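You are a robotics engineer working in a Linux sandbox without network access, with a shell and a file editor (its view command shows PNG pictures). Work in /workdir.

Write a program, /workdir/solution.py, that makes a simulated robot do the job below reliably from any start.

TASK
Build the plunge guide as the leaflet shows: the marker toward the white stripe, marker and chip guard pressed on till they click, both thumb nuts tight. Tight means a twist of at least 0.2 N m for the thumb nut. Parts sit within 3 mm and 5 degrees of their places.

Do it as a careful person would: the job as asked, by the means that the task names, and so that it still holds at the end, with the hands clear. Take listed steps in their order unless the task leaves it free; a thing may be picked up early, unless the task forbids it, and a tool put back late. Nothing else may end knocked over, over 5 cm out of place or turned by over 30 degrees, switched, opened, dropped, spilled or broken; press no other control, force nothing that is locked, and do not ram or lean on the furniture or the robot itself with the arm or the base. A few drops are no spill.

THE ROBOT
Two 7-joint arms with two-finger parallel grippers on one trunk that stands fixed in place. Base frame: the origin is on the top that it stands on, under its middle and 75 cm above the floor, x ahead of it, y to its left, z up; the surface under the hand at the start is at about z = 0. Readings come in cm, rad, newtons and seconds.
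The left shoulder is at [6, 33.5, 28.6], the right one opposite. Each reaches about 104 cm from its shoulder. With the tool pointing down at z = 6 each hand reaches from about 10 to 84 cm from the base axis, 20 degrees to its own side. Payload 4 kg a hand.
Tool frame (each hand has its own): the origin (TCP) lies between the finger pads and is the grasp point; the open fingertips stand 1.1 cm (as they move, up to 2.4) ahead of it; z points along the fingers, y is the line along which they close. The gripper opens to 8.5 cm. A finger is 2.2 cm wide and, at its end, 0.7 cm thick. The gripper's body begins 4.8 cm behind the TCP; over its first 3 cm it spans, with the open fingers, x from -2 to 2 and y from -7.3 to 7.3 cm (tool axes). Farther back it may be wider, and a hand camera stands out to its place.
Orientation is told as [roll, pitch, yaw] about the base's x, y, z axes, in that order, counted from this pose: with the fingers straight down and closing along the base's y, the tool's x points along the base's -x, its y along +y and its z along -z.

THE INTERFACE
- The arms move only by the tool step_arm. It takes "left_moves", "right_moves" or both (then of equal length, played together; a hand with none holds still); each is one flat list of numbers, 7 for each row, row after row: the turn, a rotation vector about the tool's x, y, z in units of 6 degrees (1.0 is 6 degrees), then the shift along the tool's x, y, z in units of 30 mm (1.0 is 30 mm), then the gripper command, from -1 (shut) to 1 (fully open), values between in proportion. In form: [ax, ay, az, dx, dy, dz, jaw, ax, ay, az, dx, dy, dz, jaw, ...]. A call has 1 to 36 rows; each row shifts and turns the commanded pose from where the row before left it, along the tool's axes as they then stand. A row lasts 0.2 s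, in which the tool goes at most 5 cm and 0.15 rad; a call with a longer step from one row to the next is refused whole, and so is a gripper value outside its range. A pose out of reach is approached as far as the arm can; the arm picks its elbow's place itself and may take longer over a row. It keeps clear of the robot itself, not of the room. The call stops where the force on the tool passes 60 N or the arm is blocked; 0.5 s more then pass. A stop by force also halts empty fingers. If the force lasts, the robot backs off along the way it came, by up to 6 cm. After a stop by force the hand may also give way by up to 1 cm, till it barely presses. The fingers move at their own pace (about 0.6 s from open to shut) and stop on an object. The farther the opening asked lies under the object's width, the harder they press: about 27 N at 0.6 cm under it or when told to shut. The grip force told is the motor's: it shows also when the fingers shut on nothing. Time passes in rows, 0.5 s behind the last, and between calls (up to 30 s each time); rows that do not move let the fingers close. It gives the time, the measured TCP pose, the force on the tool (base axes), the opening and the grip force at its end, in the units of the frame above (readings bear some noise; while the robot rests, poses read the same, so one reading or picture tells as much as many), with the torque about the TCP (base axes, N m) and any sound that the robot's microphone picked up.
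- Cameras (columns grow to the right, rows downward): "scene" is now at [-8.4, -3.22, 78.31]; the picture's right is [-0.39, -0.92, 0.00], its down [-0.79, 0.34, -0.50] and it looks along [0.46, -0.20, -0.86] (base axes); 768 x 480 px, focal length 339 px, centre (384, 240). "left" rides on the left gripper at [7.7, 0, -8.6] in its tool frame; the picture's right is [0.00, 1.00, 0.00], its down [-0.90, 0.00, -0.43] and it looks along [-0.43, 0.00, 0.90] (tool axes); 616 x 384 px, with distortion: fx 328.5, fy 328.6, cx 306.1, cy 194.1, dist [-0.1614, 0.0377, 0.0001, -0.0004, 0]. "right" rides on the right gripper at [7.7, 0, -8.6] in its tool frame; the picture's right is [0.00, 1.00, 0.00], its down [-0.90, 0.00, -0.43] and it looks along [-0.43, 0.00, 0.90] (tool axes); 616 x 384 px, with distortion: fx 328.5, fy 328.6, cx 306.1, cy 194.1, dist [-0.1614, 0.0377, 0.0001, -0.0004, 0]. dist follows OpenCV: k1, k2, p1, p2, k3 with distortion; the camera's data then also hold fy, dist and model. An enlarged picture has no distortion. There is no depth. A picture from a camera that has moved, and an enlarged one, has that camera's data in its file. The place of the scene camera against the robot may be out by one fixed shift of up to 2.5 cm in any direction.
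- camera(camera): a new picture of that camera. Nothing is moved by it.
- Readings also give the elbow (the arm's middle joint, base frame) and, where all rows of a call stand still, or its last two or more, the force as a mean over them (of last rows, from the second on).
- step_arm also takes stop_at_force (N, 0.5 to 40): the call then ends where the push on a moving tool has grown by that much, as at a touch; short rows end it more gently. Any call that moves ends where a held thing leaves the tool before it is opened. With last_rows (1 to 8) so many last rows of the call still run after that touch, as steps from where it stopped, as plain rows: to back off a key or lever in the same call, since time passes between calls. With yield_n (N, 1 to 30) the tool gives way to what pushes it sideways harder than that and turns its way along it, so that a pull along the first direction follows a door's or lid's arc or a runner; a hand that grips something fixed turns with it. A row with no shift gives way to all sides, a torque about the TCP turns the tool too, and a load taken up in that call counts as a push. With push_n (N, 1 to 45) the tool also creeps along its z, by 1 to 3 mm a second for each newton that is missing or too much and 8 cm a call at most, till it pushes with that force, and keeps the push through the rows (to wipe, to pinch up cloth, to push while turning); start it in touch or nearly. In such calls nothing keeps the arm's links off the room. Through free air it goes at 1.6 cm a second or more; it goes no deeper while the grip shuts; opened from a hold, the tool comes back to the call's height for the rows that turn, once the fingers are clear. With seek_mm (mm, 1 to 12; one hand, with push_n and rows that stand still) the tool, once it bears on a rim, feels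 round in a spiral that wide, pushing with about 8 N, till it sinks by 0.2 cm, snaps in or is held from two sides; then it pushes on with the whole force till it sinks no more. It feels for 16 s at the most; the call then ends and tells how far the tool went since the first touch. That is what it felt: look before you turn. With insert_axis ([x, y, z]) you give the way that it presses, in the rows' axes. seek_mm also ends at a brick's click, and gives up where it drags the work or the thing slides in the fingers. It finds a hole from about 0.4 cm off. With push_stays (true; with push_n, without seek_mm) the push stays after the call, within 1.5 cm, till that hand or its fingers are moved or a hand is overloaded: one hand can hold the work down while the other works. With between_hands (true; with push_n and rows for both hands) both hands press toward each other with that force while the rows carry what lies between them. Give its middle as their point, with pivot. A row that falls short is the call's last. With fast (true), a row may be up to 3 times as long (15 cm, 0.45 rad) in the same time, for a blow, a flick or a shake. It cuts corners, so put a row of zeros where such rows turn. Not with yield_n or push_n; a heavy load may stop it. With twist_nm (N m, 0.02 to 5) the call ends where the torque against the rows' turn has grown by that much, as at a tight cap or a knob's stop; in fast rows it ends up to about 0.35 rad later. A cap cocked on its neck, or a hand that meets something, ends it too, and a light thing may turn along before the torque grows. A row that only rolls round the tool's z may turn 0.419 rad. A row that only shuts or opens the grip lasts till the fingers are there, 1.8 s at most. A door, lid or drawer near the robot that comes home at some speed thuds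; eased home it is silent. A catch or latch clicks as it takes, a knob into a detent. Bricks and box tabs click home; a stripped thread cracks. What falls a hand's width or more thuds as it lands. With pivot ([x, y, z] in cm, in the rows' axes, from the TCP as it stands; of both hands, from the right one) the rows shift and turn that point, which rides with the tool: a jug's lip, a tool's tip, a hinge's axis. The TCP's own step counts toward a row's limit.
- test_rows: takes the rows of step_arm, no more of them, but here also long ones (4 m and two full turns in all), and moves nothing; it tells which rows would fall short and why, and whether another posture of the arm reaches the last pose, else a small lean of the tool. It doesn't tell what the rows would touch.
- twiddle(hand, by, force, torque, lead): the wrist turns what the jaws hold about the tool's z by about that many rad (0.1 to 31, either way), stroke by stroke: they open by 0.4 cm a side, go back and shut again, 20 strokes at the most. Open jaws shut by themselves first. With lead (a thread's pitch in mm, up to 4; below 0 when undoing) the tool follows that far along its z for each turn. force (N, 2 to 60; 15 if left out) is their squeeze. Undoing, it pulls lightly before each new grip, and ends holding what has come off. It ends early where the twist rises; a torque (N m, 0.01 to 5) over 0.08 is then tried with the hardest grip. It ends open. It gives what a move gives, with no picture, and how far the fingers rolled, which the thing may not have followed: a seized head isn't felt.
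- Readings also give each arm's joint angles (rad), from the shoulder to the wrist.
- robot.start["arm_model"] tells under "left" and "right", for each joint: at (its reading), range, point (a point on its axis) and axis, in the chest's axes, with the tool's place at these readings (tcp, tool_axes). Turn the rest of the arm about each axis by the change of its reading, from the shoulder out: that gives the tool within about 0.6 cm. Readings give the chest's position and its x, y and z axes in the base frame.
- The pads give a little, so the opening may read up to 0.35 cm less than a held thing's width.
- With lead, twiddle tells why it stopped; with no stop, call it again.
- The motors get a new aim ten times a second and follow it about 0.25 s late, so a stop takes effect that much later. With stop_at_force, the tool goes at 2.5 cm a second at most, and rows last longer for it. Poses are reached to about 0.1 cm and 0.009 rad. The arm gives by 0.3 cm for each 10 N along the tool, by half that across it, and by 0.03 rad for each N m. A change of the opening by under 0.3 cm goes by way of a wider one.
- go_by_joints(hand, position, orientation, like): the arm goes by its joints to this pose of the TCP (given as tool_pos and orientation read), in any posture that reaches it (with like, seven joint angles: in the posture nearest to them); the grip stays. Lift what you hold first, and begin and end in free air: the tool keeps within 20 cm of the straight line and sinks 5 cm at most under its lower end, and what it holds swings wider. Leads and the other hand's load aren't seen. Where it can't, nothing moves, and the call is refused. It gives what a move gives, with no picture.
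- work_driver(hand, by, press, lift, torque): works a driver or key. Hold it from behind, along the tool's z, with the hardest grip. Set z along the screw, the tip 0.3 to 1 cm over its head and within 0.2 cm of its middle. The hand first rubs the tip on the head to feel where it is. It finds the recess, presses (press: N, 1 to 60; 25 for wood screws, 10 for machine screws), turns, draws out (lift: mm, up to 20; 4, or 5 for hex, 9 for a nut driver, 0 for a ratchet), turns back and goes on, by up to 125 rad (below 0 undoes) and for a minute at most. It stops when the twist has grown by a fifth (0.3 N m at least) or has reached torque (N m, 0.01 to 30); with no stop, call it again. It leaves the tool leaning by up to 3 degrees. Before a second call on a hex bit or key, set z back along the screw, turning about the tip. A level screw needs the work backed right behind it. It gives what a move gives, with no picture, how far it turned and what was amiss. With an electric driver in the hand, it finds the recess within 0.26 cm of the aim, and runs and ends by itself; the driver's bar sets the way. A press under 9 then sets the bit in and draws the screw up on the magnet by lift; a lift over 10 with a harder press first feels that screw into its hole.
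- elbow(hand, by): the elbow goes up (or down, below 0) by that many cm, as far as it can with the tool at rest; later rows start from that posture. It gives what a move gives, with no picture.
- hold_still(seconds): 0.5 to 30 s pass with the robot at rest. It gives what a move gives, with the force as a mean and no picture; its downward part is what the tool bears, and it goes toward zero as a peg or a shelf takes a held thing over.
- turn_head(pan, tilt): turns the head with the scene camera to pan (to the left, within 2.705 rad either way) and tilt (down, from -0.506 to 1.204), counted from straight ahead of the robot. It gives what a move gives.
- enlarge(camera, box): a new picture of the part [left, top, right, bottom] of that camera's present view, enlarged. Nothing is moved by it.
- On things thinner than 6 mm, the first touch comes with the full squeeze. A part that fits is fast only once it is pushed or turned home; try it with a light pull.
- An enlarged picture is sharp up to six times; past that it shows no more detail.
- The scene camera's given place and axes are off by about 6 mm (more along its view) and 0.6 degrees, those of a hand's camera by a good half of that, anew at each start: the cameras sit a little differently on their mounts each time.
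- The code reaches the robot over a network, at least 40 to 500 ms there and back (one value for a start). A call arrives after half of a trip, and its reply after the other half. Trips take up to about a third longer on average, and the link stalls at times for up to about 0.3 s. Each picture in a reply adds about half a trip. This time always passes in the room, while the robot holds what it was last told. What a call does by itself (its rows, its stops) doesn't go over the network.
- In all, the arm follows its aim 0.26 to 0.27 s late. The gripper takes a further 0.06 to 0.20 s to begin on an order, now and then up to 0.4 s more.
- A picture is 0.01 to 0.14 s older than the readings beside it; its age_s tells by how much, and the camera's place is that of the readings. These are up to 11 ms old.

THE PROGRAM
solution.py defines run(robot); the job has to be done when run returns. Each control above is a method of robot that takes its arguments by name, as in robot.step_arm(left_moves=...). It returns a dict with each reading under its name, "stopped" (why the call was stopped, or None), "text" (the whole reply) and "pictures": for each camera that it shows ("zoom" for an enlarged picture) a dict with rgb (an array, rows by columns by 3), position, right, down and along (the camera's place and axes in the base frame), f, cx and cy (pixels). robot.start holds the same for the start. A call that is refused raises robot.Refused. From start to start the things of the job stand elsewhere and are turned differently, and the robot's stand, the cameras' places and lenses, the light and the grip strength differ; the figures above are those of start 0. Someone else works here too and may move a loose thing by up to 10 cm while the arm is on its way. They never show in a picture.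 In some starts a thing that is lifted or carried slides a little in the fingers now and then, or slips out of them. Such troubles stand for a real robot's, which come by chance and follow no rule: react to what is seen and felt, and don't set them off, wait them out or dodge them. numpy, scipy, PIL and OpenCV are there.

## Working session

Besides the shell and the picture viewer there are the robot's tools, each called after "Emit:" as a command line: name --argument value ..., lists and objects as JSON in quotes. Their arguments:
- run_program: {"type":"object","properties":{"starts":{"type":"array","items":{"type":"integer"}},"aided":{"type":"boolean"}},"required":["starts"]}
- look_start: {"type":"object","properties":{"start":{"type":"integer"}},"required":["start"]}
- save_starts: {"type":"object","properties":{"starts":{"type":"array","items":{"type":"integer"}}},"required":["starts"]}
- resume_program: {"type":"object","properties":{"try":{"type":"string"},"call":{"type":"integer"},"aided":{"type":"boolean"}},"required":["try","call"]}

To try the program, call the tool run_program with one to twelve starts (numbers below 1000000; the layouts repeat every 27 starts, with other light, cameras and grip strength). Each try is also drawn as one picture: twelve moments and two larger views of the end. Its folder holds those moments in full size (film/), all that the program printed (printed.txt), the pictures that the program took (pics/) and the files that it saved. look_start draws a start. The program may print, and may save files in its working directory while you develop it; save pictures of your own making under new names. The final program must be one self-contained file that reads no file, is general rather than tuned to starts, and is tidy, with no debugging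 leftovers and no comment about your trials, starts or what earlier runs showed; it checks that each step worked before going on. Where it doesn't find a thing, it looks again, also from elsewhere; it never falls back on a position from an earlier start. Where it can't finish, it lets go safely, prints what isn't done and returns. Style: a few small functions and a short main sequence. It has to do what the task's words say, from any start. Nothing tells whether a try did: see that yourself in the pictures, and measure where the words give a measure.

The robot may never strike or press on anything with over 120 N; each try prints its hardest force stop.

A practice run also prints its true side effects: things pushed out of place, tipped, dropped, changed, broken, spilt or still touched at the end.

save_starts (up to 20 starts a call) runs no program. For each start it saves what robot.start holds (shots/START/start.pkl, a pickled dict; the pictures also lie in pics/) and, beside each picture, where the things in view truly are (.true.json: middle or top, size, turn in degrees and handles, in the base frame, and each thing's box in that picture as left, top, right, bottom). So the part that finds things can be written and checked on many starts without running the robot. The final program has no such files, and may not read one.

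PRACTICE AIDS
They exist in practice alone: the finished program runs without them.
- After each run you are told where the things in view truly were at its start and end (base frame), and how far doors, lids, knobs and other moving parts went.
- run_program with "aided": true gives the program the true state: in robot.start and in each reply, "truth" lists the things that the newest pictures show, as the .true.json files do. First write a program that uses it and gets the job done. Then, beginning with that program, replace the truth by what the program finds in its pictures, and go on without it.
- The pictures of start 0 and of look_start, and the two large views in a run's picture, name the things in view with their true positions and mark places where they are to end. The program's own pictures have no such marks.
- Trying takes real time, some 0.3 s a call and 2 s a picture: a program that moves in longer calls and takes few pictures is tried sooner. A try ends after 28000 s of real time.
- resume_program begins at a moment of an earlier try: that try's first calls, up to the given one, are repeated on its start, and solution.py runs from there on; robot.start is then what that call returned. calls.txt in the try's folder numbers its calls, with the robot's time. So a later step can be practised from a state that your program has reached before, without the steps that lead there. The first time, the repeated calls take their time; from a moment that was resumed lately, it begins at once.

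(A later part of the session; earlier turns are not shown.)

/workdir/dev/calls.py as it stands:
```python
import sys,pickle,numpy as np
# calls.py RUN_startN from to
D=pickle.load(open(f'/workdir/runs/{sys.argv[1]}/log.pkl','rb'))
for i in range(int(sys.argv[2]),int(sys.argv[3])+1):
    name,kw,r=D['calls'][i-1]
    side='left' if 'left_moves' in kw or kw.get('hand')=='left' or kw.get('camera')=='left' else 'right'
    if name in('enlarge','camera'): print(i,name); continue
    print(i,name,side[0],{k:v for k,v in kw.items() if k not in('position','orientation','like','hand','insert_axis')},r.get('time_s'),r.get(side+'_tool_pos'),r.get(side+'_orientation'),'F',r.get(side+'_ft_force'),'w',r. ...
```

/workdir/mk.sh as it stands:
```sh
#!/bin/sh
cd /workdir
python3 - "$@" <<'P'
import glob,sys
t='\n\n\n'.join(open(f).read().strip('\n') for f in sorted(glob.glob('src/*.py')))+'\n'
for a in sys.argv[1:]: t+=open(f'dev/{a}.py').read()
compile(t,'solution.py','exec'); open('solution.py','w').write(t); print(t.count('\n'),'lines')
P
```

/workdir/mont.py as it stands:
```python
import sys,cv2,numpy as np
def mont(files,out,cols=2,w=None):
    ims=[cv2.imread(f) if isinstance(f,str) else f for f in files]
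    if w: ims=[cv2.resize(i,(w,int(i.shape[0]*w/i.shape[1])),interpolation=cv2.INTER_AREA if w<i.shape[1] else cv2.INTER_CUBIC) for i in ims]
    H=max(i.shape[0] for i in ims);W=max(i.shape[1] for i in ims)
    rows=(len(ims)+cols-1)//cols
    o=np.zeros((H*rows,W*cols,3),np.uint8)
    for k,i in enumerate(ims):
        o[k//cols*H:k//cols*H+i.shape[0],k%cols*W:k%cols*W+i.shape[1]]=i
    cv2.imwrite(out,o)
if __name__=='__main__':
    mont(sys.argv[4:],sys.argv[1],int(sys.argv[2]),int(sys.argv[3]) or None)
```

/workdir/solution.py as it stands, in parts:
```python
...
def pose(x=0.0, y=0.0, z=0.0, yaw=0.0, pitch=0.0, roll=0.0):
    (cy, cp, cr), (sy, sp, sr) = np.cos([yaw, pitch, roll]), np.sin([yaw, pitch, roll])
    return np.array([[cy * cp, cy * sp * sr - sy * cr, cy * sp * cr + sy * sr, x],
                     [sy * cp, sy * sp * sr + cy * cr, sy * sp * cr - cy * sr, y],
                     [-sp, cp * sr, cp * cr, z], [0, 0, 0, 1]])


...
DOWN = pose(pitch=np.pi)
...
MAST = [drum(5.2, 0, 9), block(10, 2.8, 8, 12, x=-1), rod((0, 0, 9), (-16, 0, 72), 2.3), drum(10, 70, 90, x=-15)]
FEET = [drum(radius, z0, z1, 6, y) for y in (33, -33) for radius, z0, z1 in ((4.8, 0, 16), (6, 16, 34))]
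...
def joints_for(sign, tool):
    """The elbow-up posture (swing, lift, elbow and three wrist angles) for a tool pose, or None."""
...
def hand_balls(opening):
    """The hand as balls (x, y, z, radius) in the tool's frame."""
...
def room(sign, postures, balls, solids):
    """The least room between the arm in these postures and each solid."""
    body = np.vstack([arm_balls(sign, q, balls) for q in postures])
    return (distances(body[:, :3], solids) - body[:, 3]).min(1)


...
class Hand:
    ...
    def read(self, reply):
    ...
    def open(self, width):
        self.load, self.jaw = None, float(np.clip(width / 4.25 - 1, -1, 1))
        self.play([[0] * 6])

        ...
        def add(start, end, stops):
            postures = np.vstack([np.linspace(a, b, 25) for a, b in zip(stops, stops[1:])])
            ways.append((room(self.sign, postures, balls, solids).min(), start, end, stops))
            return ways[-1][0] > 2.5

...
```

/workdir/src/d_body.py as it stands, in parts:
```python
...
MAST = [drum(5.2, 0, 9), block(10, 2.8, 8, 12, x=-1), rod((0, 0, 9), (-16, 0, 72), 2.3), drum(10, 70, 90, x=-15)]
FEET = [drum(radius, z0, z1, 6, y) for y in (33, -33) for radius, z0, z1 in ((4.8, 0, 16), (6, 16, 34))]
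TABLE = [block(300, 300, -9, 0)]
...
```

```bash
cd /workdir && python3 dev/story.py 025 38 | cut -c1-220 | head -80; grep -n "blocked" runs/025_start38/log.txt | cut -c1-300
```

```text
== 025_start38
   106 RELEASE None
   113 plan drill bush done left 0 cost 2.4 via None
   139 > step_arm the left tool went since the first touch: [-0.14, 0.0, -0.3] | stopped in row 5 (left hand): it sank and bears again, or is held from t
   139 press left done 12 z 4.82
   155 RELEASE the fingers missed the chip guard
      found #69 chip guard 0.90 [ 4.05 13.97 0. ] p0 true-off [0.15 0.37 0. ] tilt 0
   168 plan chip guard done right 0 cost 3.2 via None
   252 > step_arm stops so far: 1 | stopped in row 3 (right hand): the arm was blocked (arm near the robot's body)
   252 RELEASE the right arm stopped in row 3 (right hand): the arm was blocked (arm near the robot's body)
   260 plan carriage done right 40 cost 25.3 via [16. -7.185 0. ]
   264 > step_arm stops so far: 2 | stopped in row 3 (right hand): the arm was blocked (arm near the robot's body)
   264 RELEASE the right arm stopped in row 3 (right hand): the arm was blocked (arm near the robot's body)
   272 plan carriage done left 20 cost 39.8 via [ 16. -11.185 0. ]
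   296 plan carriage done left 0 cost 2.1 via None
   500 press right done 5 z 19.77
   501 press right done 5 z 19.72
   547 press right done 5 z 19.69
   548 press right done 5 z 19.64
   556 END real 1243
139:[252 413s]   > step_arm stops so far: 1 | stopped in row 3 (right hand): the arm was blocked (arm near the robot's body); the commanded pose is now the measured one
140:[252 413s] take right carriage TROUBLE the right arm stopped in row 3 (right hand): the arm was blocked (arm near the robot's body); the commanded pose is now the measured one
141:[252 413s] RELEASE the right arm stopped in row 3 (right hand): the arm was blocked (arm near the robot's body); the commanded pose is now the measured one
153:[264 438s]   > step_arm stops so far: 2 | stopped in row 3 (right hand): the arm was blocked (arm near the robot's body); the commanded pose is now the measured one
154:[264 438s] take right carriage TROUBLE the right arm stopped in row 3 (right hand): the arm was blocked (arm near the robot's body); the commanded pose is now the measured one
155:[264 438s] RELEASE the right arm stopped in row 3 (right hand): the arm was blocked (arm near the robot's body); the commanded pose is now the measured one
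```

```bash
cd /workdir && sed -n 130,175p runs/025_start38/log.txt | cut -c1-260; python3 dev/calls.py 025_start38 244 266 | cut -c1-260
```

```text
[230 370s] take right spring done w 2.35 q [1.1 0.6 0.1 2.1 0.5 0.6 0.8] cpu 0.4
[233 376s]   fit#94 base r 0.80 at [30.06  5.15  0.  ] p0 d [-0.02  0.08  0.  ] [0.  0.  0.2] true-off [0.16 0.15 0.  ] tilt 0 yaw 0.3
[235 379s]   fit#95 spring r 0.88 at [30.02 -0.28 20.28] p1 d [-0.03 -0.    0.05] [ 0.  -0.3  0. ] true-off [0.15 0.25 0.03] tilt 0
[235 379s]   fit#96 spring r 0.87 at [30.09 -0.18 20.47] p2 d [-0.08 -0.    0.03] [-0.   0.8 -0. ] true-off [0.25 0.41 0.22] tilt 0
[241 391s] lower right done True off [0.   0.03 4.6 ] (4.8,) cpu 0.0
[243 394s] put right done w 3.25 q [ 0.9  0.6  0.   1.4 -0.   1.5 -0.1] cpu 1.2
[246 397s]   fit#97 spring r 0.94 at [29.98 -0.39  1.89] p0 d [ 0.04 -0.    0.09] [0. 0. 0.] true-off [0.18 0.21 0.04] tilt 0
[246 397s] inspect right spring done w 3.25 q [ 0.9  0.6  0.   1.4 -0.   1.5 -0.1] cpu 0.4
[246 397s] plan carriage done right 40 cost 17.3 via [16.    -7.185  0.   ] cpu 1.2
[252 413s]   > step_arm stops so far: 1 | stopped in row 3 (right hand): the arm was blocked (arm near the robot's body); the commanded pose is now the measured one
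[252 413s] take right carriage TROUBLE the right arm stopped in row 3 (right hand): the arm was blocked (arm near the robot's body); the commanded pose is now the measured one
[252 413s] RELEASE the right arm stopped in row 3 (right hand): the arm was blocked (arm near the robot's body); the commanded pose is now the measured one
[253 414s]   > step_arm stops so far: 1
[254 417s]   > go_by_joints stops so far: 1
[255 419s]   > go_by_joints stops so far: 1
[256 420s]   > step_arm stops so far: 1
[258 425s]   > go_by_joints stops so far: 1
[260 425s]   fit#98 base r 0.79 at [30.1   5.27  0.  ] p0 d [-0.12 -0.03  0.  ] [0. 0. 0.] true-off [0.2  0.27 0.  ] tilt 0 yaw 0.3
[260 425s] find_parts done  cpu 0.5
[260 425s] plan carriage done right 40 cost 25.3 via [16.    -7.185  0.   ] cpu 1.7
[261 431s]   > go_by_joints stops so far: 1
[262 432s]   > step_arm stops so far: 1
[263 437s]   > go_by_joints stops so far: 1
[264 438s]   > step_arm stops so far: 2 | stopped in row 3 (right hand): the arm was blocked (arm near the robot's body); the commanded pose is now the measured one
[264 438s] take right carriage TROUBLE the right arm stopped in row 3 (right hand): the arm was blocked (arm near the robot's body); the commanded pose is now the measured one
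[264 438s] RELEASE the right arm stopped in row 3 (right hand): the arm was blocked (arm near the robot's body); the commanded pose is now the measured one
[265 439s]   > step_arm stops so far: 2
[266 441s]   > go_by_joints stops so far: 2
[267 444s]   > go_by_joints stops so far: 2
[268 445s]   > step_arm stops so far: 2
[270 449s]   > go_by_joints stops so far: 2
[272 449s]   fit#99 base r 0.79 at [30.13  5.25  0.  ] p0 d [-0.06  0.03  0.  ] [0. 0. 0.] true-off [0.23 0.25 0.  ] tilt 0 yaw 0.3
[272 449s] find_parts done  cpu 0.5
[272 449s] plan carriage done left 20 cost 39.8 via [ 16.    -11.185   0.   ] cpu 1.9
[273 455s]   > go_by_joints stops so far: 2
[274 456s]   > step_arm stops so far: 2
[275 467s]   > go_by_joints stops so far: 2
[276 469s]   > go_by_joints stops so far: 2
[277 470s]   > step_arm stops so far: 2
[278 470s]   fit#100 carriage l 0.75 at [ -3.7  -35.33   0.  ] p0 d [-0.03  0.06  0.  ] [0.  0.  0.1] true-off [0.   0.04 0.  ] tilt 0 yaw -0.2
[279 472s]   > step_arm stops so far: 2
[280 474s]   > step_arm stops so far: 2
[281 475s]   > step_arm stops so far: 2
[282 477s]   > step_arm stops so far: 2
[283 477s]   fit#101 carriage l 0.84 at [ -3.62 -35.39   0.  ] p0 d [0.01 0.01 0.  ] [0.  0.  0.4] true-off [ 0.08 -0.01  0.  ] tilt 0 yaw 0.3
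[283 477s]   fit#102 carriage l 0.87 at [ -3.61 -35.4    0.08] p0 d [0.   0.01 0.08] [ 0.  -0.2  0. ] true-off [ 0.09 -0.01  0.08] tilt 0 yaw 0.3
244 step_arm r {'right_moves': 1} 395.5 [30.47, 0.05, 24.21] [-0.004, -0.344, -2.103] F [0.7, -0.1, 0.4] w 3.25 0.0 
245 step_arm r {'right_moves': 3} 396.7 [30.19, 0.17, 21.17] [-0.003, -0.347, -2.103] F [-0.3, 0.6, -0.1] w 3.25 0.1 
246 enlarge
247 step_arm r {'right_moves': 1} 399.4 [30.17, 0.18, 21.19] [-0.003, -0.346, -2.103] F [-0.1, 0.4, -0.2] w 5.25 0.0 
248 step_arm r {'right_moves': 5} 402.1 [30.01, 0.13, 38.8] [-0.005, -0.342, -2.103] F [-0.4, 0.3, -0.5] w 5.25 0.0 
249 go_by_joints r {} 404.9 [40.37, -28.26, 43.67] [0.05, -0.214, -2.789] F [0.4, -0.3, -0.2] w 5.25 0.1 
250 go_by_joints r {} 407.6 [27.27, -50.83, 46.51] [0.122, -0.094, 2.812] F [-0.8, -0.8, 0.7] w 5.25 0.0 
251 go_by_joints r {} 412.1 [-3.57, -37.93, 38.7] [0.0, -0.696, 1.656] F [-0.6, 0.0, -0.2] w 5.25 0.0 
252 step_arm r {'right_moves': 7} 413.2 [-3.62, -37.98, 34.89] [0.0, -0.703, 1.646] F [-1.2, -0.5, -0.8] w 5.25 0.1 stopped in row 3 (right hand): the arm was blocked
253 step_arm r {'right_moves': 1} 414.2 [-3.71, -38.04, 38.01] [0.0, -0.698, 1.646] F [-0.3, 0.0, 0.5] w 5.25 0.0 
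254 go_by_joints r {} 416.6 [8.89, -46.79, 39.87] [-0.023, -0.253, 2.382] F [0.2, -0.7, 0.2] w 5.25 0.0 
255 go_by_joints r {} 419.2 [24.01, -39.15, 46.95] [0.005, 0.199, -3.138] F [1.0, 0.0, 0.2] w 5.25 0.2 
256 step_arm r {'right_moves': 2} 420.2 [24.07, -39.24, 41.8] [-0.005, 0.2, -3.14] F [-0.2, 0.1, -0.5] w 5.25 0.0 
257 camera
258 go_by_joints l {} 424.8 [23.97, 4.82, 41.95] [-0.004, 0.199, -3.136] F [0.4, -0.5, -0.1] w 3.55 0.1 
259 camera
260 enlarge
261 go_by_joints l {} 431.3 [39.97, 33.01, 49.97] [0.0, 0.005, 3.14] F [0.2, 0.4, 0.3] w 3.55 0.1 
262 step_arm r {'right_moves': 1} 432.2 [24.03, -39.22, 41.81] [-0.004, 0.202, -3.14] F [0.0, -0.9, -0.2] w 5.25 0.0 
263 go_by_joints r {} 436.7 [-3.55, -38.02, 38.68] [-0.004, -0.702, 1.653] F [0.2, -0.5, -0.2] w 5.25 0.1 
264 step_arm r {'right_moves': 7} 437.8 [-3.65, -37.96, 34.84] [-0.005, -0.707, 1.653] F [0.4, -0.3, 0.0] w 5.25 0.1 stopped in row 3 (right hand): the arm was blocked
265 step_arm r {'right_moves': 1} 438.8 [-3.67, -37.98, 37.95] [-0.004, -0.702, 1.653] F [-0.6, -0.1, -0.3] w 5.25 0.0 
266 go_by_joints r {} 441.2 [8.87, -46.85, 39.87] [-0.019, -0.253, 2.386] F [0.3, 0.2, 1.4] w 5.25 0.0 
```

```bash
cd /workdir && cat dev/plans.py dev/common.py | head -120; cat > /tmp/col.py <<'P'
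import sys; sys.path.insert(0,'/workdir')
from solution import *
for z in range(39,10,-3):
    T=pose(-3.62,-37.98,z,1.646,-0.703,0)@DOWN
    q=joints_for(-1,T)
    print(z, None if q is None else (q.round(2), room(-1,[q],hand_balls(5.2),FEET+MAST).round(1)))
P
cd /tmp && python3 col.py
```

```text
exec(open('/workdir/dev/common.py').read())
import json
class R_:
    def __init__(s,n): s.start=pickle.load(open(f'/workdir/shots/{n}/start.pkl','rb'))
def layout(n):
    d={}
    for c in('scene','left','right'):
        for t in json.load(open(f'/workdir/shots/{n}/pics/000_{c}.true.json'))['things']: d[(t['name'],tuple(np.round(t['centre'])))]=t
    for r in glob.glob('/workdir/runs/*/log.pkl'):
        k=os.path.basename(os.path.dirname(r))
        if k[:3]=='008' and int(k.split('start')[1])%27==n:
            for l in load(k):
                for t in l['truth'] or []: d[(t['name'],tuple(np.round(t['centre'])))]=t
    return [tpose(t) for t in d.values()]
def bench_of(n):
    b=Bench(R_(n)); L=layout(n)
    for th in [b.base,b.leaflet,b.stand,*b.parts]:
        for i,(nm,T) in enumerate(L):
            if nm==th.name and (nm!='base' or 1): th.at=T; L.pop(i); break
    b.middle=b.base.at[:2,3]
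    if cramped(b,b.base.at): w=plan(b,b.base); print('base',w.hand.side,w.cost,w.hold[:3,3],np.degrees(np.arccos(-w.hold[2,2])),w.spot[:2,3],np.degrees(yaw_of(w.spot))); b.base.at=w.spot
    return b
if __name__=='__main__':
  for n in map(int,sys.argv[1:]):
    b=bench_of(n); out=[]
    for p in b.parts:
        if p.at is None: out.append(p.name[:4]+':?')
        else:
            try:
                w=plan(b,p); o=f"{p.name[:4]}:{w.hand.side[0]}{np.degrees(np.arccos(-w.hold[2,2])):.0f}"
                if w.spot is not None: w0=w; p.at=w.spot; w=plan(b,p); o+=f"@{w0.hold[0,3]:.0f}>{p.at[0,3]:.0f},{p.at[1,3]:.0f}>{w.hand.side[0]}{np.degrees(np.arccos(-w.hold[2,2])):.0f}"
                out.append(o+f"({w.cost:.1f})")
            except Trouble: out.append(p.name[:4]+':NONE')
        b.base.kind.solids=b.base.kind.solids+p.solids(pose(*p.seat)); p.at=None
    print(n,b.base.at[:2,3],*out)
import sys,time,pickle,glob,os,json
sys.path.insert(0,'/workdir'); sys.path.insert(0,'/workdir/dev')
from mont import mont
for f in sorted(glob.glob('/workdir/src/*.py')): exec(compile(open(f).read().replace('self.edges = np.vstack','self.groups = self.edges; self.edges = np.vstack'),f,'exec'))
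NM={'plunge guide base':'base','green spring':'spring','guide carriage':'carriage','flanged bearing':'bearing','drill spindle':'spindle','guide bridge':'bridge','tracking marker':'marker','spindle stand':'stand'}
def tpose(t):
    n=NM.get(t['name'],t['name']); T=pose(*t['centre'][:2],t['foot_top_z'][0],np.radians(t['yaw']))
    return n,(T@pose(y=1.6) if n=='carriage' else T)
def world(L):
    d={}
    for l in L:
        for t in l['truth'] or []: d[(t['name'],tuple(np.round(t['centre'])))]=t
    return [tpose(t) for t in d.values()]
def bgr(rgb): return cv2.cvtColor(rgb,cv2.COLOR_RGB2BGR)
np.set_printoptions(precision=3,suppress=True,linewidth=160)
class H:
    def __init__(s,l,mount=None): s.at=l['at']; s.width=l['width']; s.mount=l['mount'] if mount is None else mount; s.side=l['side']; s.calibrated=True
_L={}
def load(run):
    if run not in _L: _L[run]=pickle.load(open(f'/workdir/runs/{run}/log.pkl','rb'))
    return _L[run]
def pic(run,n,mount=None):
    l=load(run)['pics'][n]; return Picture({**l['pic'],'rgb':cv2.imdecode(l['pic']['rgb'],1)},H(l,mount))
def overlay(p,edges=None,T=None,solids=None,k=1.,label="",guess=None):
    im=cv2.resize(bgr(np.clip(255*(p.rgb/255)**.7,0,255).astype('u1')),None,fx=k,fy=k,interpolation=cv2.INTER_CUBIC)
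    if edges is not None:
        e=p.shown(edges,T if guess is None else guess,solids)
        for u in p.trace(e,T)[0]: cv2.circle(im,tuple(int(v) for v in np.round(((u+.5)*k-.5)*8)),9,(0,255,255) ,-1,cv2.LINE_AA,3)
    cv2.putText(im,label,(4,16),0,.55,(255,0,255),2); return im
def showfit(run,i,k=1.,refit=False):
    f=load(run)['fits'][i]; p=pic(run,f['pics'][0],f['mount']); e=f.get('edges',KINDS[f['name']].edges); T,sh=f['T'],f['share']
    if refit: T,sh=fit(p,e,f['guess'],f['pivot'],f['spread'],f['solids'],*f['a'],**f['k'])
    return overlay(p,e,T,f['solids'],k,f"{run[-3:]}#{i} {f['name']} {sh:.2f}",f["guess"])
39 (array([-1.89, -0.1 ,  0.  ,  1.92, -0.27,  1.97, -0.41]), array([62.5, 54.5, 21.1,  3.4, 42.1, 41.4, 27.3, 21.1]))
36 (array([-1.89, -0.08,  0.  ,  2.  , -0.26,  1.87, -0.38]), array([62.9, 55. , 18.1,  1.4, 40.1, 40.2, 27.6, 21.6]))
33 (array([-1.89, -0.05,  0.  ,  2.08, -0.25,  1.77, -0.35]), array([63.5, 55.6, 15.2,  1. , 38.3, 38.6, 28.1, 22.4]))
30 (array([-1.89, -0.  ,  0.  ,  2.15, -0.25,  1.66, -0.33]), array([64.2, 56.4, 12.3,  0.9, 36.5, 37.1, 28.7, 23.5]))
27 (array([-1.89,  0.05,  0.  ,  2.21, -0.25,  1.55, -0.3 ]), array([65.1, 57.4,  9.4,  0.9, 35. , 35.8, 29.5, 24.9]))
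24 (array([-1.89,  0.11,  0.  ,  2.27, -0.25,  1.43, -0.27]), array([64.7, 58.6,  6.6,  0.9, 33.6, 34.8, 30.5, 26.7]))
21 (array([-1.89,  0.18,  0.  ,  2.33, -0.26,  1.31, -0.24]), array([64.4, 59.9,  4.1,  0.9, 32.5, 33.9, 31.6, 28.7]))
18 (array([-1.89,  0.27,  0.  ,  2.37, -0.27,  1.18, -0.2 ]), array([64.3, 61.5,  2.5,  0.9, 31.6, 33.3, 32.9, 30.9]))
15 (array([-1.89,  0.36,  0.  ,  2.41, -0.29,  1.05, -0.16]), array([64.3, 63.1,  2.2,  0.9, 31. , 33. , 33.4, 33.4]))
12 (array([-1.89,  0.47,  0.  ,  2.44, -0.31,  0.92, -0.11]), array([64.3, 63.3,  2.1,  1.2, 30.6, 32.9, 33.4, 36. ]))
```

```bash
cd /workdir && (time python3 dev/plans.py $(seq 0 13) > /tmp/p6a.txt) 2>&1 | grep real & cd /workdir && python3 dev/plans.py $(seq 14 26) > /tmp/p6b.txt; wait; cd /workdir; sed -i 's/((4.8, 0, 16), (6, 16, 34))/((4.8, 0, 16), (7.5, 16, 34))/' src/d_body.py; (python3 dev/plans.py $(seq 0 13) > /tmp/p7a.txt) & python3 dev/plans.py $(seq 14 26) > /tmp/p7b.txt; wait; cat /tmp/p6a.txt /tmp/p6b.txt > /tmp/p6.txt; cat /tmp/p7a.txt /tmp/p7b.txt > /tmp/p7.txt; diff /tmp/p6.txt /tmp/p7.txt; echo; cat /tmp/p7.txt | cut -c1-250
```

```text
real	1m35.217s
1,9c1,9
< 0 [27.4 -0.9] dril:r0(2.4) chip:r0(1.2) spri:l0(1.3) spri:r0(1.3) carr:l0(0.0) mark:l20(3.5) bear:r0(2.7) spin:l0(0.0) brid:l0(0.4) thum:l0(2.0) thum:l0(2.0)
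< 1 [21.8  0.5] dril:r0(2.4) chip:r0(1.2) spri:r0(1.3) spri:r0(1.3) carr:l0(0.0) mark:l30@-1>18,-16>l0(0.6) bear:r10(5.5) spin:l0(0.7) brid:l10(1.5) thum:l0(2.0) thum:l0(2.0)
< 2 [23.5 -1.7] dril:r0(2.4) chip:r0(1.2) spri:r0(1.3) spri:r0(1.3) carr:l0(0.0) mark:l0(0.6) bear:r20(7.3) spin:l0(0.4) brid:l10(1.5) thum:l0(2.0) thum:l0(2.0)
< 3 [23.4  8.2] dril:r0(2.4) chip:r0(1.2) spri:r0(1.3) spri:r0(1.3) carr:l0(0.2) mark:l20(4.3) bear:r20(7.1) spin:l0(0.0) brid:l0(1.4) thum:r0(2.0) thum:r0(2.0)
< 4 [20.9 19.7] dril:r20@-1>26,-0>r0(2.4) chip:l10@-0>26,-0>r0(1.2) spri:r0(1.3) spri:r10(2.3) carr:r0(0.0) mark:l10(4.9) bear:l30@-1>22,-0>r0(2.5) spin:l0(0.7) brid:l0(0.8) thum:r0(2.0) thum:r0(2.0)
< 5 [26.5 18.1] dril:r10@-0>42,-14>r0(2.4) chip:l10@-0>44,-14>r0(1.3) spri:r0(1.3) spri:r10(2.3) carr:r0(0.1) mark:r0(0.7) bear:l10(6.3) spin:l0(0.3) brid:l0(0.4) thum:r0(2.0) thum:r0(2.0)
< 6 [26.  19.8] dril:r10@-0>46,-10>r0(2.4) chip:l10@-0>48,-10>r0(1.3) spri:r10(2.3) spri:r10(2.3) carr:r0(0.0) mark:l10(3.9) bear:l20(7.7) spin:l0(0.4) brid:r0(0.4) thum:r0(4.4) thum:r0(2.0)
< 7 [ 23.1 -10.8] dril:l0(3.7) chip:l0(1.7) spri:r0(1.3) spri:l0(1.7) carr:l10(1.6) mark:r0(1.7) bear:r0(2.8) spin:l0(0.0) brid:r0(0.3) thum:r0(2.8) thum:r0(3.2)
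< 8 [25.6  2.3] dril:r0(2.4) chip:r0(1.2) spri:r0(1.3) spri:r0(1.3) carr:l0(0.0) mark:l0(0.9) bear:r10(5.5) spin:l0(0.4) brid:r0(0.7) thum:l0(2.0) thum:l0(2.1)
---
> 0 [27.4 -0.9] dril:r0(2.4) chip:r0(1.2) spri:l0(1.3) spri:r0(1.3) carr:l0(0.0) mark:r20(4.9) bear:r0(2.7) spin:l0(0.0) brid:l0(0.4) thum:l0(2.0) thum:l0(2.0)
> 1 [21.8  0.5] dril:r0(2.4) chip:r0(1.2) spri:r0(1.3) spri:r0(1.3) carr:l0(0.0) mark:l30@-1>18,-16>l0(0.6) bear:r10(6.8) spin:l0(0.7) brid:l10(1.5) thum:l0(2.0) thum:l0(2.0)
> 2 [23.5 -1.7] dril:r0(2.4) chip:r0(1.2) spri:r0(1.3) spri:r0(1.3) carr:l0(0.0) mark:l0(0.6) bear:r30@-1>24,16>r0(2.5) spin:l0(0.4) brid:l10(1.5) thum:l0(2.0) thum:l0(2.0)
> 3 [23.4  8.2] dril:r0(2.4) chip:r0(1.4) spri:r0(1.3) spri:r0(1.3) carr:l0(0.2) mark:l30@-1>22,-12>l0(0.9) bear:l20(7.9) spin:l0(0.0) brid:l0(1.4) thum:r0(2.0) thum:r0(2.0)
> 4 [20.9 19.7] dril:r20@-1>26,-0>r0(2.4) chip:l10@-0>26,-0>r0(1.2) spri:r0(1.3) spri:r10(2.3) carr:r0(0.0) mark:l20(5.6) bear:l30@-1>22,-0>r0(2.5) spin:l0(0.7) brid:l0(0.8) thum:r0(2.0) thum:r0(2.0)
> 5 [26.5 18.1] dril:r20@-1>42,-14>r0(2.4) chip:l10@-0>44,-14>r0(1.3) spri:r0(1.3) spri:r10(2.3) carr:r0(0.1) mark:r0(0.7) bear:l10(6.3) spin:l0(0.3) brid:l0(0.4) thum:r0(2.0) thum:r0(2.0)
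> 6 [26.  19.8] dril:r20@-1>16,-6>r0(2.9) chip:l10@-0>48,-10>r0(1.3) spri:r10(2.3) spri:r10(2.3) carr:r0(0.0) mark:l10(4.0) bear:l20(7.7) spin:l0(0.4) brid:r0(0.4) thum:r0(4.4) thum:r0(2.0)
> 7 [ 23.1 -10.8] dril:l0(3.7) chip:l0(1.7) spri:r0(1.3) spri:l0(1.7) carr:l20(6.0) mark:r0(1.7) bear:r0(2.8) spin:l0(0.0) brid:r0(0.3) thum:r0(2.8) thum:r0(3.2)
> 8 [25.6  2.3] dril:r0(2.4) chip:r0(1.2) spri:r0(1.3) spri:r0(1.3) carr:l0(0.0) mark:l0(0.9) bear:r10(6.0) spin:l0(0.4) brid:r0(0.7) thum:l0(2.0) thum:l0(2.1)
11c11
< 10 [24.5  7.8] dril:r0(2.4) chip:r0(1.2) spri:r0(1.3) spri:r0(1.4) carr:l0(0.1) mark:l10(2.5) bear:r10(5.6) spin:l0(0.5) brid:r0(0.3) thum:r0(2.0) thum:l0(2.0)
---
> 10 [24.5  7.8] dril:r0(2.4) chip:r0(1.2) spri:r0(1.3) spri:r0(1.4) carr:l0(0.1) mark:l10(2.5) bear:r10(5.9) spin:l0(0.5) brid:r0(0.3) thum:r0(2.0) thum:l0(2.0)
13,18c13,18
< 11 [30.   4.4] dril:l0(2.4) chip:r0(1.4) spri:l40@1>16,-8>l0(1.3) spri:l0(1.3) carr:r40@3>16,-8>l0(0.0) mark:r0(1.4) bear:l0(3.6) spin:r0(0.0) brid:r40@-1>16,-8>l0(1.7) thum:l0@-0>16,-2>r0(2.2) thum:l0@-0>16,-2>r0(2.2)
< 12 [25.1  3.2] dril:r0(2.4) chip:r0(1.2) spri:r0(1.3) spri:r0(1.3) carr:l0(0.0) mark:l10(2.2) bear:r0(2.5) spin:l0(0.0) brid:l0(0.2) thum:l0(2.0) thum:l0(2.0)
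< 13 [24.2 10.8] dril:r0(2.4) chip:r0(1.8) spri:r0(1.3) spri:r20(3.5) carr:l0(0.3) mark:l0(1.5) bear:r20(7.1) spin:l0(0.7) brid:l0(0.2) thum:r0(2.5) thum:l0(2.0)
< 14 [20.8  4.8] dril:r0(2.4) chip:r10@-0>16,23>r0(1.2) spri:r0(1.3) spri:r0(1.3) carr:l0(0.1) mark:l10(2.2) bear:r20(7.3) spin:l0(0.6) brid:l0(0.1) thum:l0(2.1) thum:l0(2.0)
< 15 [25.3 10.6] dril:r0(2.4) chip:r0(1.2) spri:r0(1.3) spri:r0(1.3) carr:l10(2.6) mark:l0(2.2) bear:r10(5.8) spin:l0(0.0) brid:l0(0.1) thum:l0(4.3) thum:l0(2.0)
< 16 [21.9  8.7] dril:r0(2.8) chip:r10@-0>42,-21>r0(1.2) spri:r0(1.3) spri:r0(1.3) carr:l0(0.3) mark:l0(0.9) bear:? spin:l0(0.7) brid:l0(0.1) thum:r0(2.0) thum:l0(2.0)
---
> 11 [30.   4.4] dril:l0(2.4) chip:r0(1.4) spri:l40@1>16,-8>l0(1.3) spri:l0(1.3) carr:r40@5>22,-50>r10(2.2) mark:r0(1.4) bear:l0(3.6) spin:r0(0.0) brid:r40@-1>16,-8>l0(1.7) thum:l0@-0>16,-2>r0(2.2) thum:l0@-0>16,-2>r0(2.2)
> 12 [25.1  3.2] dril:r0(2.4) chip:r0(1.2) spri:r0(1.3) spri:r0(1.3) carr:l0(0.0) mark:l10(2.6) bear:r0(2.5) spin:l0(0.0) brid:l0(0.2) thum:l0(2.0) thum:l0(2.0)
> 13 [24.2 10.8] dril:r0(2.4) chip:r0(1.8) spri:r0(1.3) spri:r20(5.5) carr:l0(0.3) mark:l0(1.5) bear:r20(7.1) spin:l0(0.7) brid:l0(0.2) thum:r0(2.5) thum:l0(2.0)
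> 14 [20.8  4.8] dril:r0(2.4) chip:r20@-0>16,23>r0(1.4) spri:r0(1.3) spri:r0(1.3) carr:l0(0.1) mark:l10(2.2) bear:r30@-1>34,17>r0(2.5) spin:l0(0.6) brid:l0(0.1) thum:l0(2.1) thum:l0(2.0)
> 15 [25.3 10.6] dril:r0(2.4) chip:r0(1.2) spri:r0(1.3) spri:r0(1.3) carr:l10(2.6) mark:l0(2.2) bear:r10(6.9) spin:l0(0.0) brid:l0(0.1) thum:l0(4.3) thum:l0(2.0)
> 16 [21.9  8.7] dril:r0(3.5) chip:r20@-0>42,-21>r0(1.2) spri:r0(1.3) spri:r0(1.3) carr:l0(0.3) mark:l0(1.0) bear:? spin:l0(0.7) brid:l0(0.1) thum:r0(2.0) thum:l0(2.0)
20c20
< 18 [23.   9.4] dril:r0(2.4) chip:r10@-0>22,29>r0(1.2) spri:r0(1.3) spri:r0(1.3) carr:l0(0.3) mark:l10(4.8) bear:l10(6.2) spin:l0(0.2) brid:r0(0.8) thum:r0(2.0) thum:l0(2.0)
---
> 18 [23.   9.4] dril:r0(2.4) chip:r10@-0>22,29>r0(1.2) spri:r0(1.3) spri:r0(1.3) carr:l0(0.3) mark:l20(6.0) bear:l10(6.2) spin:l0(0.2) brid:r0(0.8) thum:r0(2.0) thum:l0(2.0)
22,23c22,23
< 20 [ 26.9 -10.1] dril:l0(2.9) chip:r0(1.5) spri:r0(1.3) spri:r0(1.6) carr:l0(0.3) mark:r0(1.5) bear:r0(2.6) spin:l0(0.5) brid:l10(1.5) thum:r0(2.8) thum:r0(2.4)
< 21 [24.2 10.6] dril:r0(2.5) chip:r0(1.2) spri:r0(1.3) spri:l0(1.6) carr:l30@3>34,27>r0(0.2) mark:r0(1.4) bear:r10(5.4) spin:l0(0.0) brid:l0(0.1) thum:l0(2.2) thum:l0(2.0)
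---
> 20 [ 26.9 -10.1] dril:l0(2.9) chip:r0(1.5) spri:r0(1.3) spri:r0(1.6) carr:l10(1.6) mark:r0(1.5) bear:r0(2.6) spin:l0(0.5) brid:l10(1.5) thum:r0(2.8) thum:r0(2.4)
> 21 [24.2 10.6] dril:r0(2.8) chip:r0(1.2) spri:r0(1.3) spri:l0(1.6) carr:l30@3>34,27>r0(0.2) mark:r0(1.4) bear:r10(5.4) spin:l0(0.0) brid:l0(1.3) thum:l0(2.2) thum:l0(2.0)
25,26c25,26
< 23 [26.9 19. ] dril:r20@-1>50,-9>r0(2.4) chip:r10@0>50,-13>r0(1.2) spri:r0(1.3) spri:l0(2.2) carr:r0(0.1) mark:l0(1.5) bear:? spin:l0(0.5) brid:r0(0.1) thum:r0(2.0) thum:l0(2.0)
< 24 [24.3 10.4] dril:r0(2.4) chip:r10@-0>42,-18>r0(1.2) spri:r0(1.3) spri:r0(1.3) carr:l0(0.3) mark:l20(4.8) bear:? spin:l0(0.4) brid:r0(0.9) thum:r0(2.0) thum:l0(2.0)
---
> 23 [26.9 19. ] dril:r30@-1>50,-9>r0(2.4) chip:r10@0>50,-13>r0(1.2) spri:r0(1.3) spri:l0(2.2) carr:r0(0.1) mark:l0(2.7) bear:? spin:l0(0.5) brid:r0(0.1) thum:r0(2.0) thum:l0(2.0)
> 24 [24.3 10.4] dril:r0(2.4) chip:r20@-0>42,-18>r0(1.2) spri:r0(1.3) spri:r0(1.3) carr:l0(0.3) mark:l20(6.5) bear:? spin:l0(0.4) brid:r0(0.9) thum:r0(2.0) thum:l0(2.0)
28c28
< 26 [23.   7.7] dril:r0(2.5) chip:r0(1.2) spri:r0(1.3) spri:r0(1.3) carr:r20@-2>32,26>r0(0.1) mark:l10(2.6) bear:r20(7.8) spin:l0(0.6) brid:l0(0.1) thum:l0(2.1) thum:l0(2.0)
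---
> 26 [23.   7.7] dril:r0(4.5) chip:r0(1.2) spri:r0(1.3) spri:r0(1.3) carr:r20@-2>32,26>r0(0.1) mark:l10(3.2) bear:r30@-1>22,26>r0(2.5) spin:l0(0.6) brid:l0(0.1) thum:l0(2.1) thum:l0(2.0)

0 [27.4 -0.9] dril:r0(2.4) chip:r0(1.2) spri:l0(1.3) spri:r0(1.3) carr:l0(0.0) mark:r20(4.9) bear:r0(2.7) spin:l0(0.0) brid:l0(0.4) thum:l0(2.0) thum:l0(2.0)
1 [21.8  0.5] dril:r0(2.4) chip:r0(1.2) spri:r0(1.3) spri:r0(1.3) carr:l0(0.0) mark:l30@-1>18,-16>l0(0.6) bear:r10(6.8) spin:l0(0.7) brid:l10(1.5) thum:l0(2.0) thum:l0(2.0)
2 [23.5 -1.7] dril:r0(2.4) chip:r0(1.2) spri:r0(1.3) spri:r0(1.3) carr:l0(0.0) mark:l0(0.6) bear:r30@-1>24,16>r0(2.5) spin:l0(0.4) brid:l10(1.5) thum:l0(2.0) thum:l0(2.0)
3 [23.4  8.2] dril:r0(2.4) chip:r0(1.4) spri:r0(1.3) spri:r0(1.3) carr:l0(0.2) mark:l30@-1>22,-12>l0(0.9) bear:l20(7.9) spin:l0(0.0) brid:l0(1.4) thum:r0(2.0) thum:r0(2.0)
4 [20.9 19.7] dril:r20@-1>26,-0>r0(2.4) chip:l10@-0>26,-0>r0(1.2) spri:r0(1.3) spri:r10(2.3) carr:r0(0.0) mark:l20(5.6) bear:l30@-1>22,-0>r0(2.5) spin:l0(0.7) brid:l0(0.8) thum:r0(2.0) thum:r0(2.0)
5 [26.5 18.1] dril:r20@-1>42,-14>r0(2.4) chip:l10@-0>44,-14>r0(1.3) spri:r0(1.3) spri:r10(2.3) carr:r0(0.1) mark:r0(0.7) bear:l10(6.3) spin:l0(0.3) brid:l0(0.4) thum:r0(2.0) thum:r0(2.0)
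6 [26.  19.8] dril:r20@-1>16,-6>r0(2.9) chip:l10@-0>48,-10>r0(1.3) spri:r10(2.3) spri:r10(2.3) carr:r0(0.0) mark:l10(4.0) bear:l20(7.7) spin:l0(0.4) brid:r0(0.4) thum:r0(4.4) thum:r0(2.0)
7 [ 23.1 -10.8] dril:l0(3.7) chip:l0(1.7) spri:r0(1.3) spri:l0(1.7) carr:l20(6.0) mark:r0(1.7) bear:r0(2.8) spin:l0(0.0) brid:r0(0.3) thum:r0(2.8) thum:r0(3.2)
8 [25.6  2.3] dril:r0(2.4) chip:r0(1.2) spri:r0(1.3) spri:r0(1.3) carr:l0(0.0) mark:l0(0.9) bear:r10(6.0) spin:l0(0.4) brid:r0(0.7) thum:l0(2.0) thum:l0(2.1)
9 [20.  19.5] dril:r10@-0>42,2>r0(2.4) chip:r10@0>42,-6>r0(1.2) spri:r0(1.4) spri:r10(2.3) carr:l20(5.4) mark:r0(1.3) bear:l10(6.6) spin:l0(0.8) brid:l0(0.8) thum:r0(2.3) thum:r0(2.0)
10 [24.5  7.8] dril:r0(2.4) chip:r0(1.2) spri:r0(1.3) spri:r0(1.4) carr:l0(0.1) mark:l10(2.5) bear:r10(5.9) spin:l0(0.5) brid:r0(0.3) thum:r0(2.0) thum:l0(2.0)
base left 3.1050672408336584 [-5.5  0.  13.2] 0.0 [30.   4.4] -90.00000000000001
11 [30.   4.4] dril:l0(2.4) chip:r0(1.4) spri:l40@1>16,-8>l0(1.3) spri:l0(1.3) carr:r40@5>22,-50>r10(2.2) mark:r0(1.4) bear:l0(3.6) spin:r0(0.0) brid:r40@-1>16,-8>l0(1.7) thum:l0@-0>16,-2>r0(2.2) thum:l0@-0>16,-2>r0(2.2)
12 [25.1  3.2] dril:r0(2.4) chip:r0(1.2) spri:r0(1.3) spri:r0(1.3) carr:l0(0.0) mark:l10(2.6) bear:r0(2.5) spin:l0(0.0) brid:l0(0.2) thum:l0(2.0) thum:l0(2.0)
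13 [24.2 10.8] dril:r0(2.4) chip:r0(1.8) spri:r0(1.3) spri:r20(5.5) carr:l0(0.3) mark:l0(1.5) bear:r20(7.1) spin:l0(0.7) brid:l0(0.2) thum:r0(2.5) thum:l0(2.0)
14 [20.8  4.8] dril:r0(2.4) chip:r20@-0>16,23>r0(1.4) spri:r0(1.3) spri:r0(1.3) carr:l0(0.1) mark:l10(2.2) bear:r30@-1>34,17>r0(2.5) spin:l0(0.6) brid:l0(0.1) thum:l0(2.1) thum:l0(2.0)
15 [25.3 10.6] dril:r0(2.4) chip:r0(1.2) spri:r0(1.3) spri:r0(1.3) carr:l10(2.6) mark:l0(2.2) bear:r10(6.9) spin:l0(0.0) brid:l0(0.1) thum:l0(4.3) thum:l0(2.0)
16 [21.9  8.7] dril:r0(3.5) chip:r20@-0>42,-21>r0(1.2) spri:r0(1.3) spri:r0(1.3) carr:l0(0.3) mark:l0(1.0) bear:? spin:l0(0.7) brid:l0(0.1) thum:r0(2.0) thum:l0(2.0)
17 [26.7 18.1] dril:r10@-0>24,0>r0(2.4) chip:r20@-0>24,-2>r0(1.2) spri:r0(1.3) spri:r10(2.3) carr:r20(6.6) mark:l0(1.4) bear:? spin:l0(0.3) brid:l0(0.4) thum:r0(2.0) thum:r0(2.0)
18 [23.   9.4] dril:r0(2.4) chip:r10@-0>22,29>r0(1.2) spri:r0(1.3) spri:r0(1.3) carr:l0(0.3) mark:l20(6.0) bear:l10(6.2) spin:l0(0.2) brid:r0(0.8) thum:r0(2.0) thum:l0(2.0)
19 [21.2 19.4] dril:r10@-0>36,19>r0(2.4) chip:r20@0>36,21>r0(1.2) spri:r0(1.3) spri:l0(2.0) carr:r0(0.0) mark:r20(4.2) bear:? spin:l0(0.7) brid:r0(0.5) thum:r0(2.2) thum:r0(2.0)
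20 [ 26.9 -10.1] dril:l0(2.9) chip:r0(1.5) spri:r0(1.3) spri:r0(1.6) carr:l10(1.6) mark:r0(1.5) bear:r0(2.6) spin:l0(0.5) brid:l10(1.5) thum:r0(2.8) thum:r0(2.4)
21 [24.2 10.6] dril:r0(2.8) chip:r0(1.2) spri:r0(1.3) spri:l0(1.6) carr:l30@3>34,27>r0(0.2) mark:r0(1.4) bear:r10(5.4) spin:l0(0.0) brid:l0(1.3) thum:l0(2.2) thum:l0(2.0)
22 [19.8 19. ] dril:r20@-1>32,11>r0(2.4) chip:r10@0>34,9>r0(1.2) spri:r0(1.3) spri:l0(2.6) carr:r0(0.1) mark:r10(4.1) bear:? spin:l0(0.9) brid:r0(0.7) thum:r0(2.0) thum:r0(2.0)
23 [26.9 19. ] dril:r30@-1>50,-9>r0(2.4) chip:r10@0>50,-13>r0(1.2) spri:r0(1.3) spri:l0(2.2) carr:r0(0.1) mark:l0(2.7) bear:? spin:l0(0.5) brid:r0(0.1) thum:r0(2.0) thum:l0(2.0)
24 [24.3 10.4] dril:r0(2.4) chip:r20@-0>42,-18>r0(1.2) spri:r0(1.3) spri:r0(1.3) carr:l0(0.3) mark:l20(6.5) bear:? spin:l0(0.4) brid:r0(0.9) thum:r0(2.0) thum:l0(2.0)
25 [22.8 19.5] dril:r0(2.4) chip:r10@0>36,-4>r0(1.2) spri:r0(1.6) spri:r10(2.3) carr:r0(0.0) mark:l10(4.1) bear:? spin:l0(0.6) brid:l0(0.7) thum:r0(2.0) thum:r0(2.0)
26 [23.   7.7] dril:r0(4.5) chip:r0(1.2) spri:r0(1.3) spri:r0(1.3) carr:r20@-2>32,26>r0(0.1) mark:l10(3.2) bear:r30@-1>22,26>r0(2.5) spin:l0(0.6) brid:l0(0.1) thum:l0(2.1) thum:l0(2.0)
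```

```bash
cd /workdir && sed -i 's/((4.8, 0, 16), (7.5, 16, 34))/((4.8, 0, 16), (6, 16, 34))/' src/d_body.py && diff -r src old/src_025; ./mk.sh; python3 -m pyflakes solution.py 2>&1 | head; awk 'length>120{print FILENAME": "FNR": "length": "$0}' src/*.py; python3 - <<'P'
import ast,re
t=open('/workdir/solution.py').read(); tree=ast.parse(t)
names=set()
for n in ast.walk(tree):
    if isinstance(n,(ast.FunctionDef,ast.ClassDef)): names.add(n.name)
    if isinstance(n,ast.Name) and isinstance(n.ctx,ast.Store): names.add(n.id)
    if isinstance(n,ast.Attribute) and isinstance(n.ctx,ast.Store): names.add(n.attr)
    if isinstance(n,ast.alias): names.add(n.asname or n.name)
    if isinstance(n,ast.arg): names.add(n.arg)
for x in sorted(names):
    if len(re.findall(r'\b'+x+r'\b',t))<2: print('once',x)
# per function unused locals/args
for f in ast.walk(tree):
    if isinstance(f,ast.FunctionDef):
        st={n.id for n in ast.walk(f) if isinstance(n,ast.Name) and isinstance(n.ctx,ast.Store)}|{a.arg for a in f.args.args}
        ld={n.id for n in ast.walk(f) if isinstance(n,ast.Name) and isinstance(n.ctx,ast.Load)}
        u=st-ld-{'_','self'}
        if u: print(f.name,u)
        if f.end_lineno-f.lineno>24: print('long',f.name,f.end_lineno-f.lineno)
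P
```

```text
1468 lines
python3.13: No module named pyflakes
src/b_parts.py: 92: 122:     "stand": Kind([outline(-2.76, 2.76, -2.76, 2.76, 5.8, wire=0.2), outline(-2.93, 2.93, -2.93, 2.93, 0.1, spacing=1.2)],
src/b_parts.py: 95: 122:         [ring(1.06, 10.35), flanks(1.1, 9.1, 10.3), ring(1.1, 9.02), ring(0.35, 14.4, count=18), flanks(0.51, 10.6, 14.2),
src/c_sight.py: 11: 125:     values = [cv2.remap(image, some[None], None, way)[0] for some in pieces(pixels.reshape(-1, 2).astype(np.float32), 30000)]
src/c_sight.py: 21: 121:         self.given[:3, :3] = Rotation.from_matrix(np.transpose([data["right"], data["down"], data["along"]])).as_matrix()
src/c_sight.py: 85: 121:         sharp = np.maximum(here - 1.3 * cv2.erode(here, np.ones((1, 17))) - 0.06, 0) * (here >= before) * (here >= after)
src/c_sight.py: 159: 123:         frames = about(level(guess, kind.height / 2), poses(shifts, shifts, np.unique(turns * kind.swivel(guess)))) @ guess
src/c_sight.py: 183: 126:         guesses = [pose(*ray / ray[2] * (floor - kind.clearance(guess))) @ guess for guess in guesses for floor in (0, PLATE)]
src/c_sight.py: 195: 121:         place = pose(*level(frame, kind.height / 2)[:2, 3], PLATE * (kind.clearance(frame) > PLATE - 0.3), yaw_of(frame))
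src/c_sight.py: 213: 125:     """The likeliest poses of a kind of part in a wide picture, with their scores. The area is a frame and its half sizes."""
src/c_sight.py: 223: 123:     colour = np.concatenate([sample(cue, picture.pixels(apply(some, kind.body))).mean(1) for some in pieces(frames, 9000)])
src/d_body.py: 62: 123:     finger += [(0, 2, -6.8, 2), (0, 3.5, -8.3, 2), (-4.3, 0.6, -9.4, 1.25), (-4.3, 0.6, -11, 1.25), (5.3, 2.8, -17.8, 2.4)]
src/e_hand.py: 73: 128:         self.play([[0, 0, np.degrees(roll) / 30, 0, 0, 0]] * 5, push_n=force, insert_axis=(-self.at[2, :3]).tolist(), **options)
src/e_hand.py: 84: 121:         droops = [about(pose(-lever, z=2), pose(pitch=np.sign(lever) * angle)) for angle in (0.7, 1.4) if abs(lever) > 1]
src/e_hand.py: 134: 130:             if np.all(np.abs(detour) < JOINT_LIMITS - 0.1) and detour[3] > 0.3 and add(start, end, [stops[0], detour, stops[-1]]):
src/e_hand.py: 160: 128:             hand=self.side, position=goal[:3, 3].tolist(), orientation=angles.tolist(), like=(self.mirror * posture).tolist())))
src/f_bench.py: 128: 123:             for hand, goal in sorted(zip(self.hands, goals), key=lambda pair: pair[0].sign * (pair[0].at - pair[1])[1, 3]):
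src/f_bench.py: 131: 122:                     self.go(hand, min(around(goal), key=lambda view: strain(hand.sign, [view], hand.balls(), solids) > 3))
src/f_bench.py: 144: 123:         frames = poses(np.arange(x + 12, x + 45, 0.8), np.arange(y - 26, y + 26, 0.8), np.radians(np.arange(-124, -55, 3)))
src/f_bench.py: 190: 121:                 for _ in self.circle(hand, pose(*part.last[:2, 3])) if part.at is None and part.last is not None else ():
src/f_bench.py: 205: 133:                 fits = [(*locate(picture, self.base, [self.base.at], span, self.solids(self.base)), picture) for picture in pictures]
src/g_plans.py: 49: 136:     tips, shifts = ({max(top - 1.3, 0.2)}, kind.handles) if kind.bar else ({0.3, np.clip(top - 0.7, 0.3, PLATE + 0.25)}, (0, 0.6, -0.6))
src/g_plans.py: 93: 122:     """The easiest way to take a part from a start to its place, or to one of some spots on the table with their costs."""
src/g_plans.py: 102: 124:                 more += (best_put(bench, hand, part, hold) if spot is None else best_take(bench, hand, part, hold, spot))[0]
src/g_plans.py: 125: 121:         costs[norm(spots[:, :2, 3] - spot[:2, 3], axis=1) + 4 * norm(spots[:, :2, 1] - spot[:2, 1], axis=1) < 7] = np.inf
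src/g_plans.py: 130: 123:     """The way to set a part down on a free spot, from which it can go on: if upright to its place, if lying to upright."""
src/g_plans.py: 140: 121:     """The way to get a part onto a free spot just as it lies; a bar is rolled on the way, so that it settles upright."""
long fit 26
long take 26
long way 28
long search 25
```

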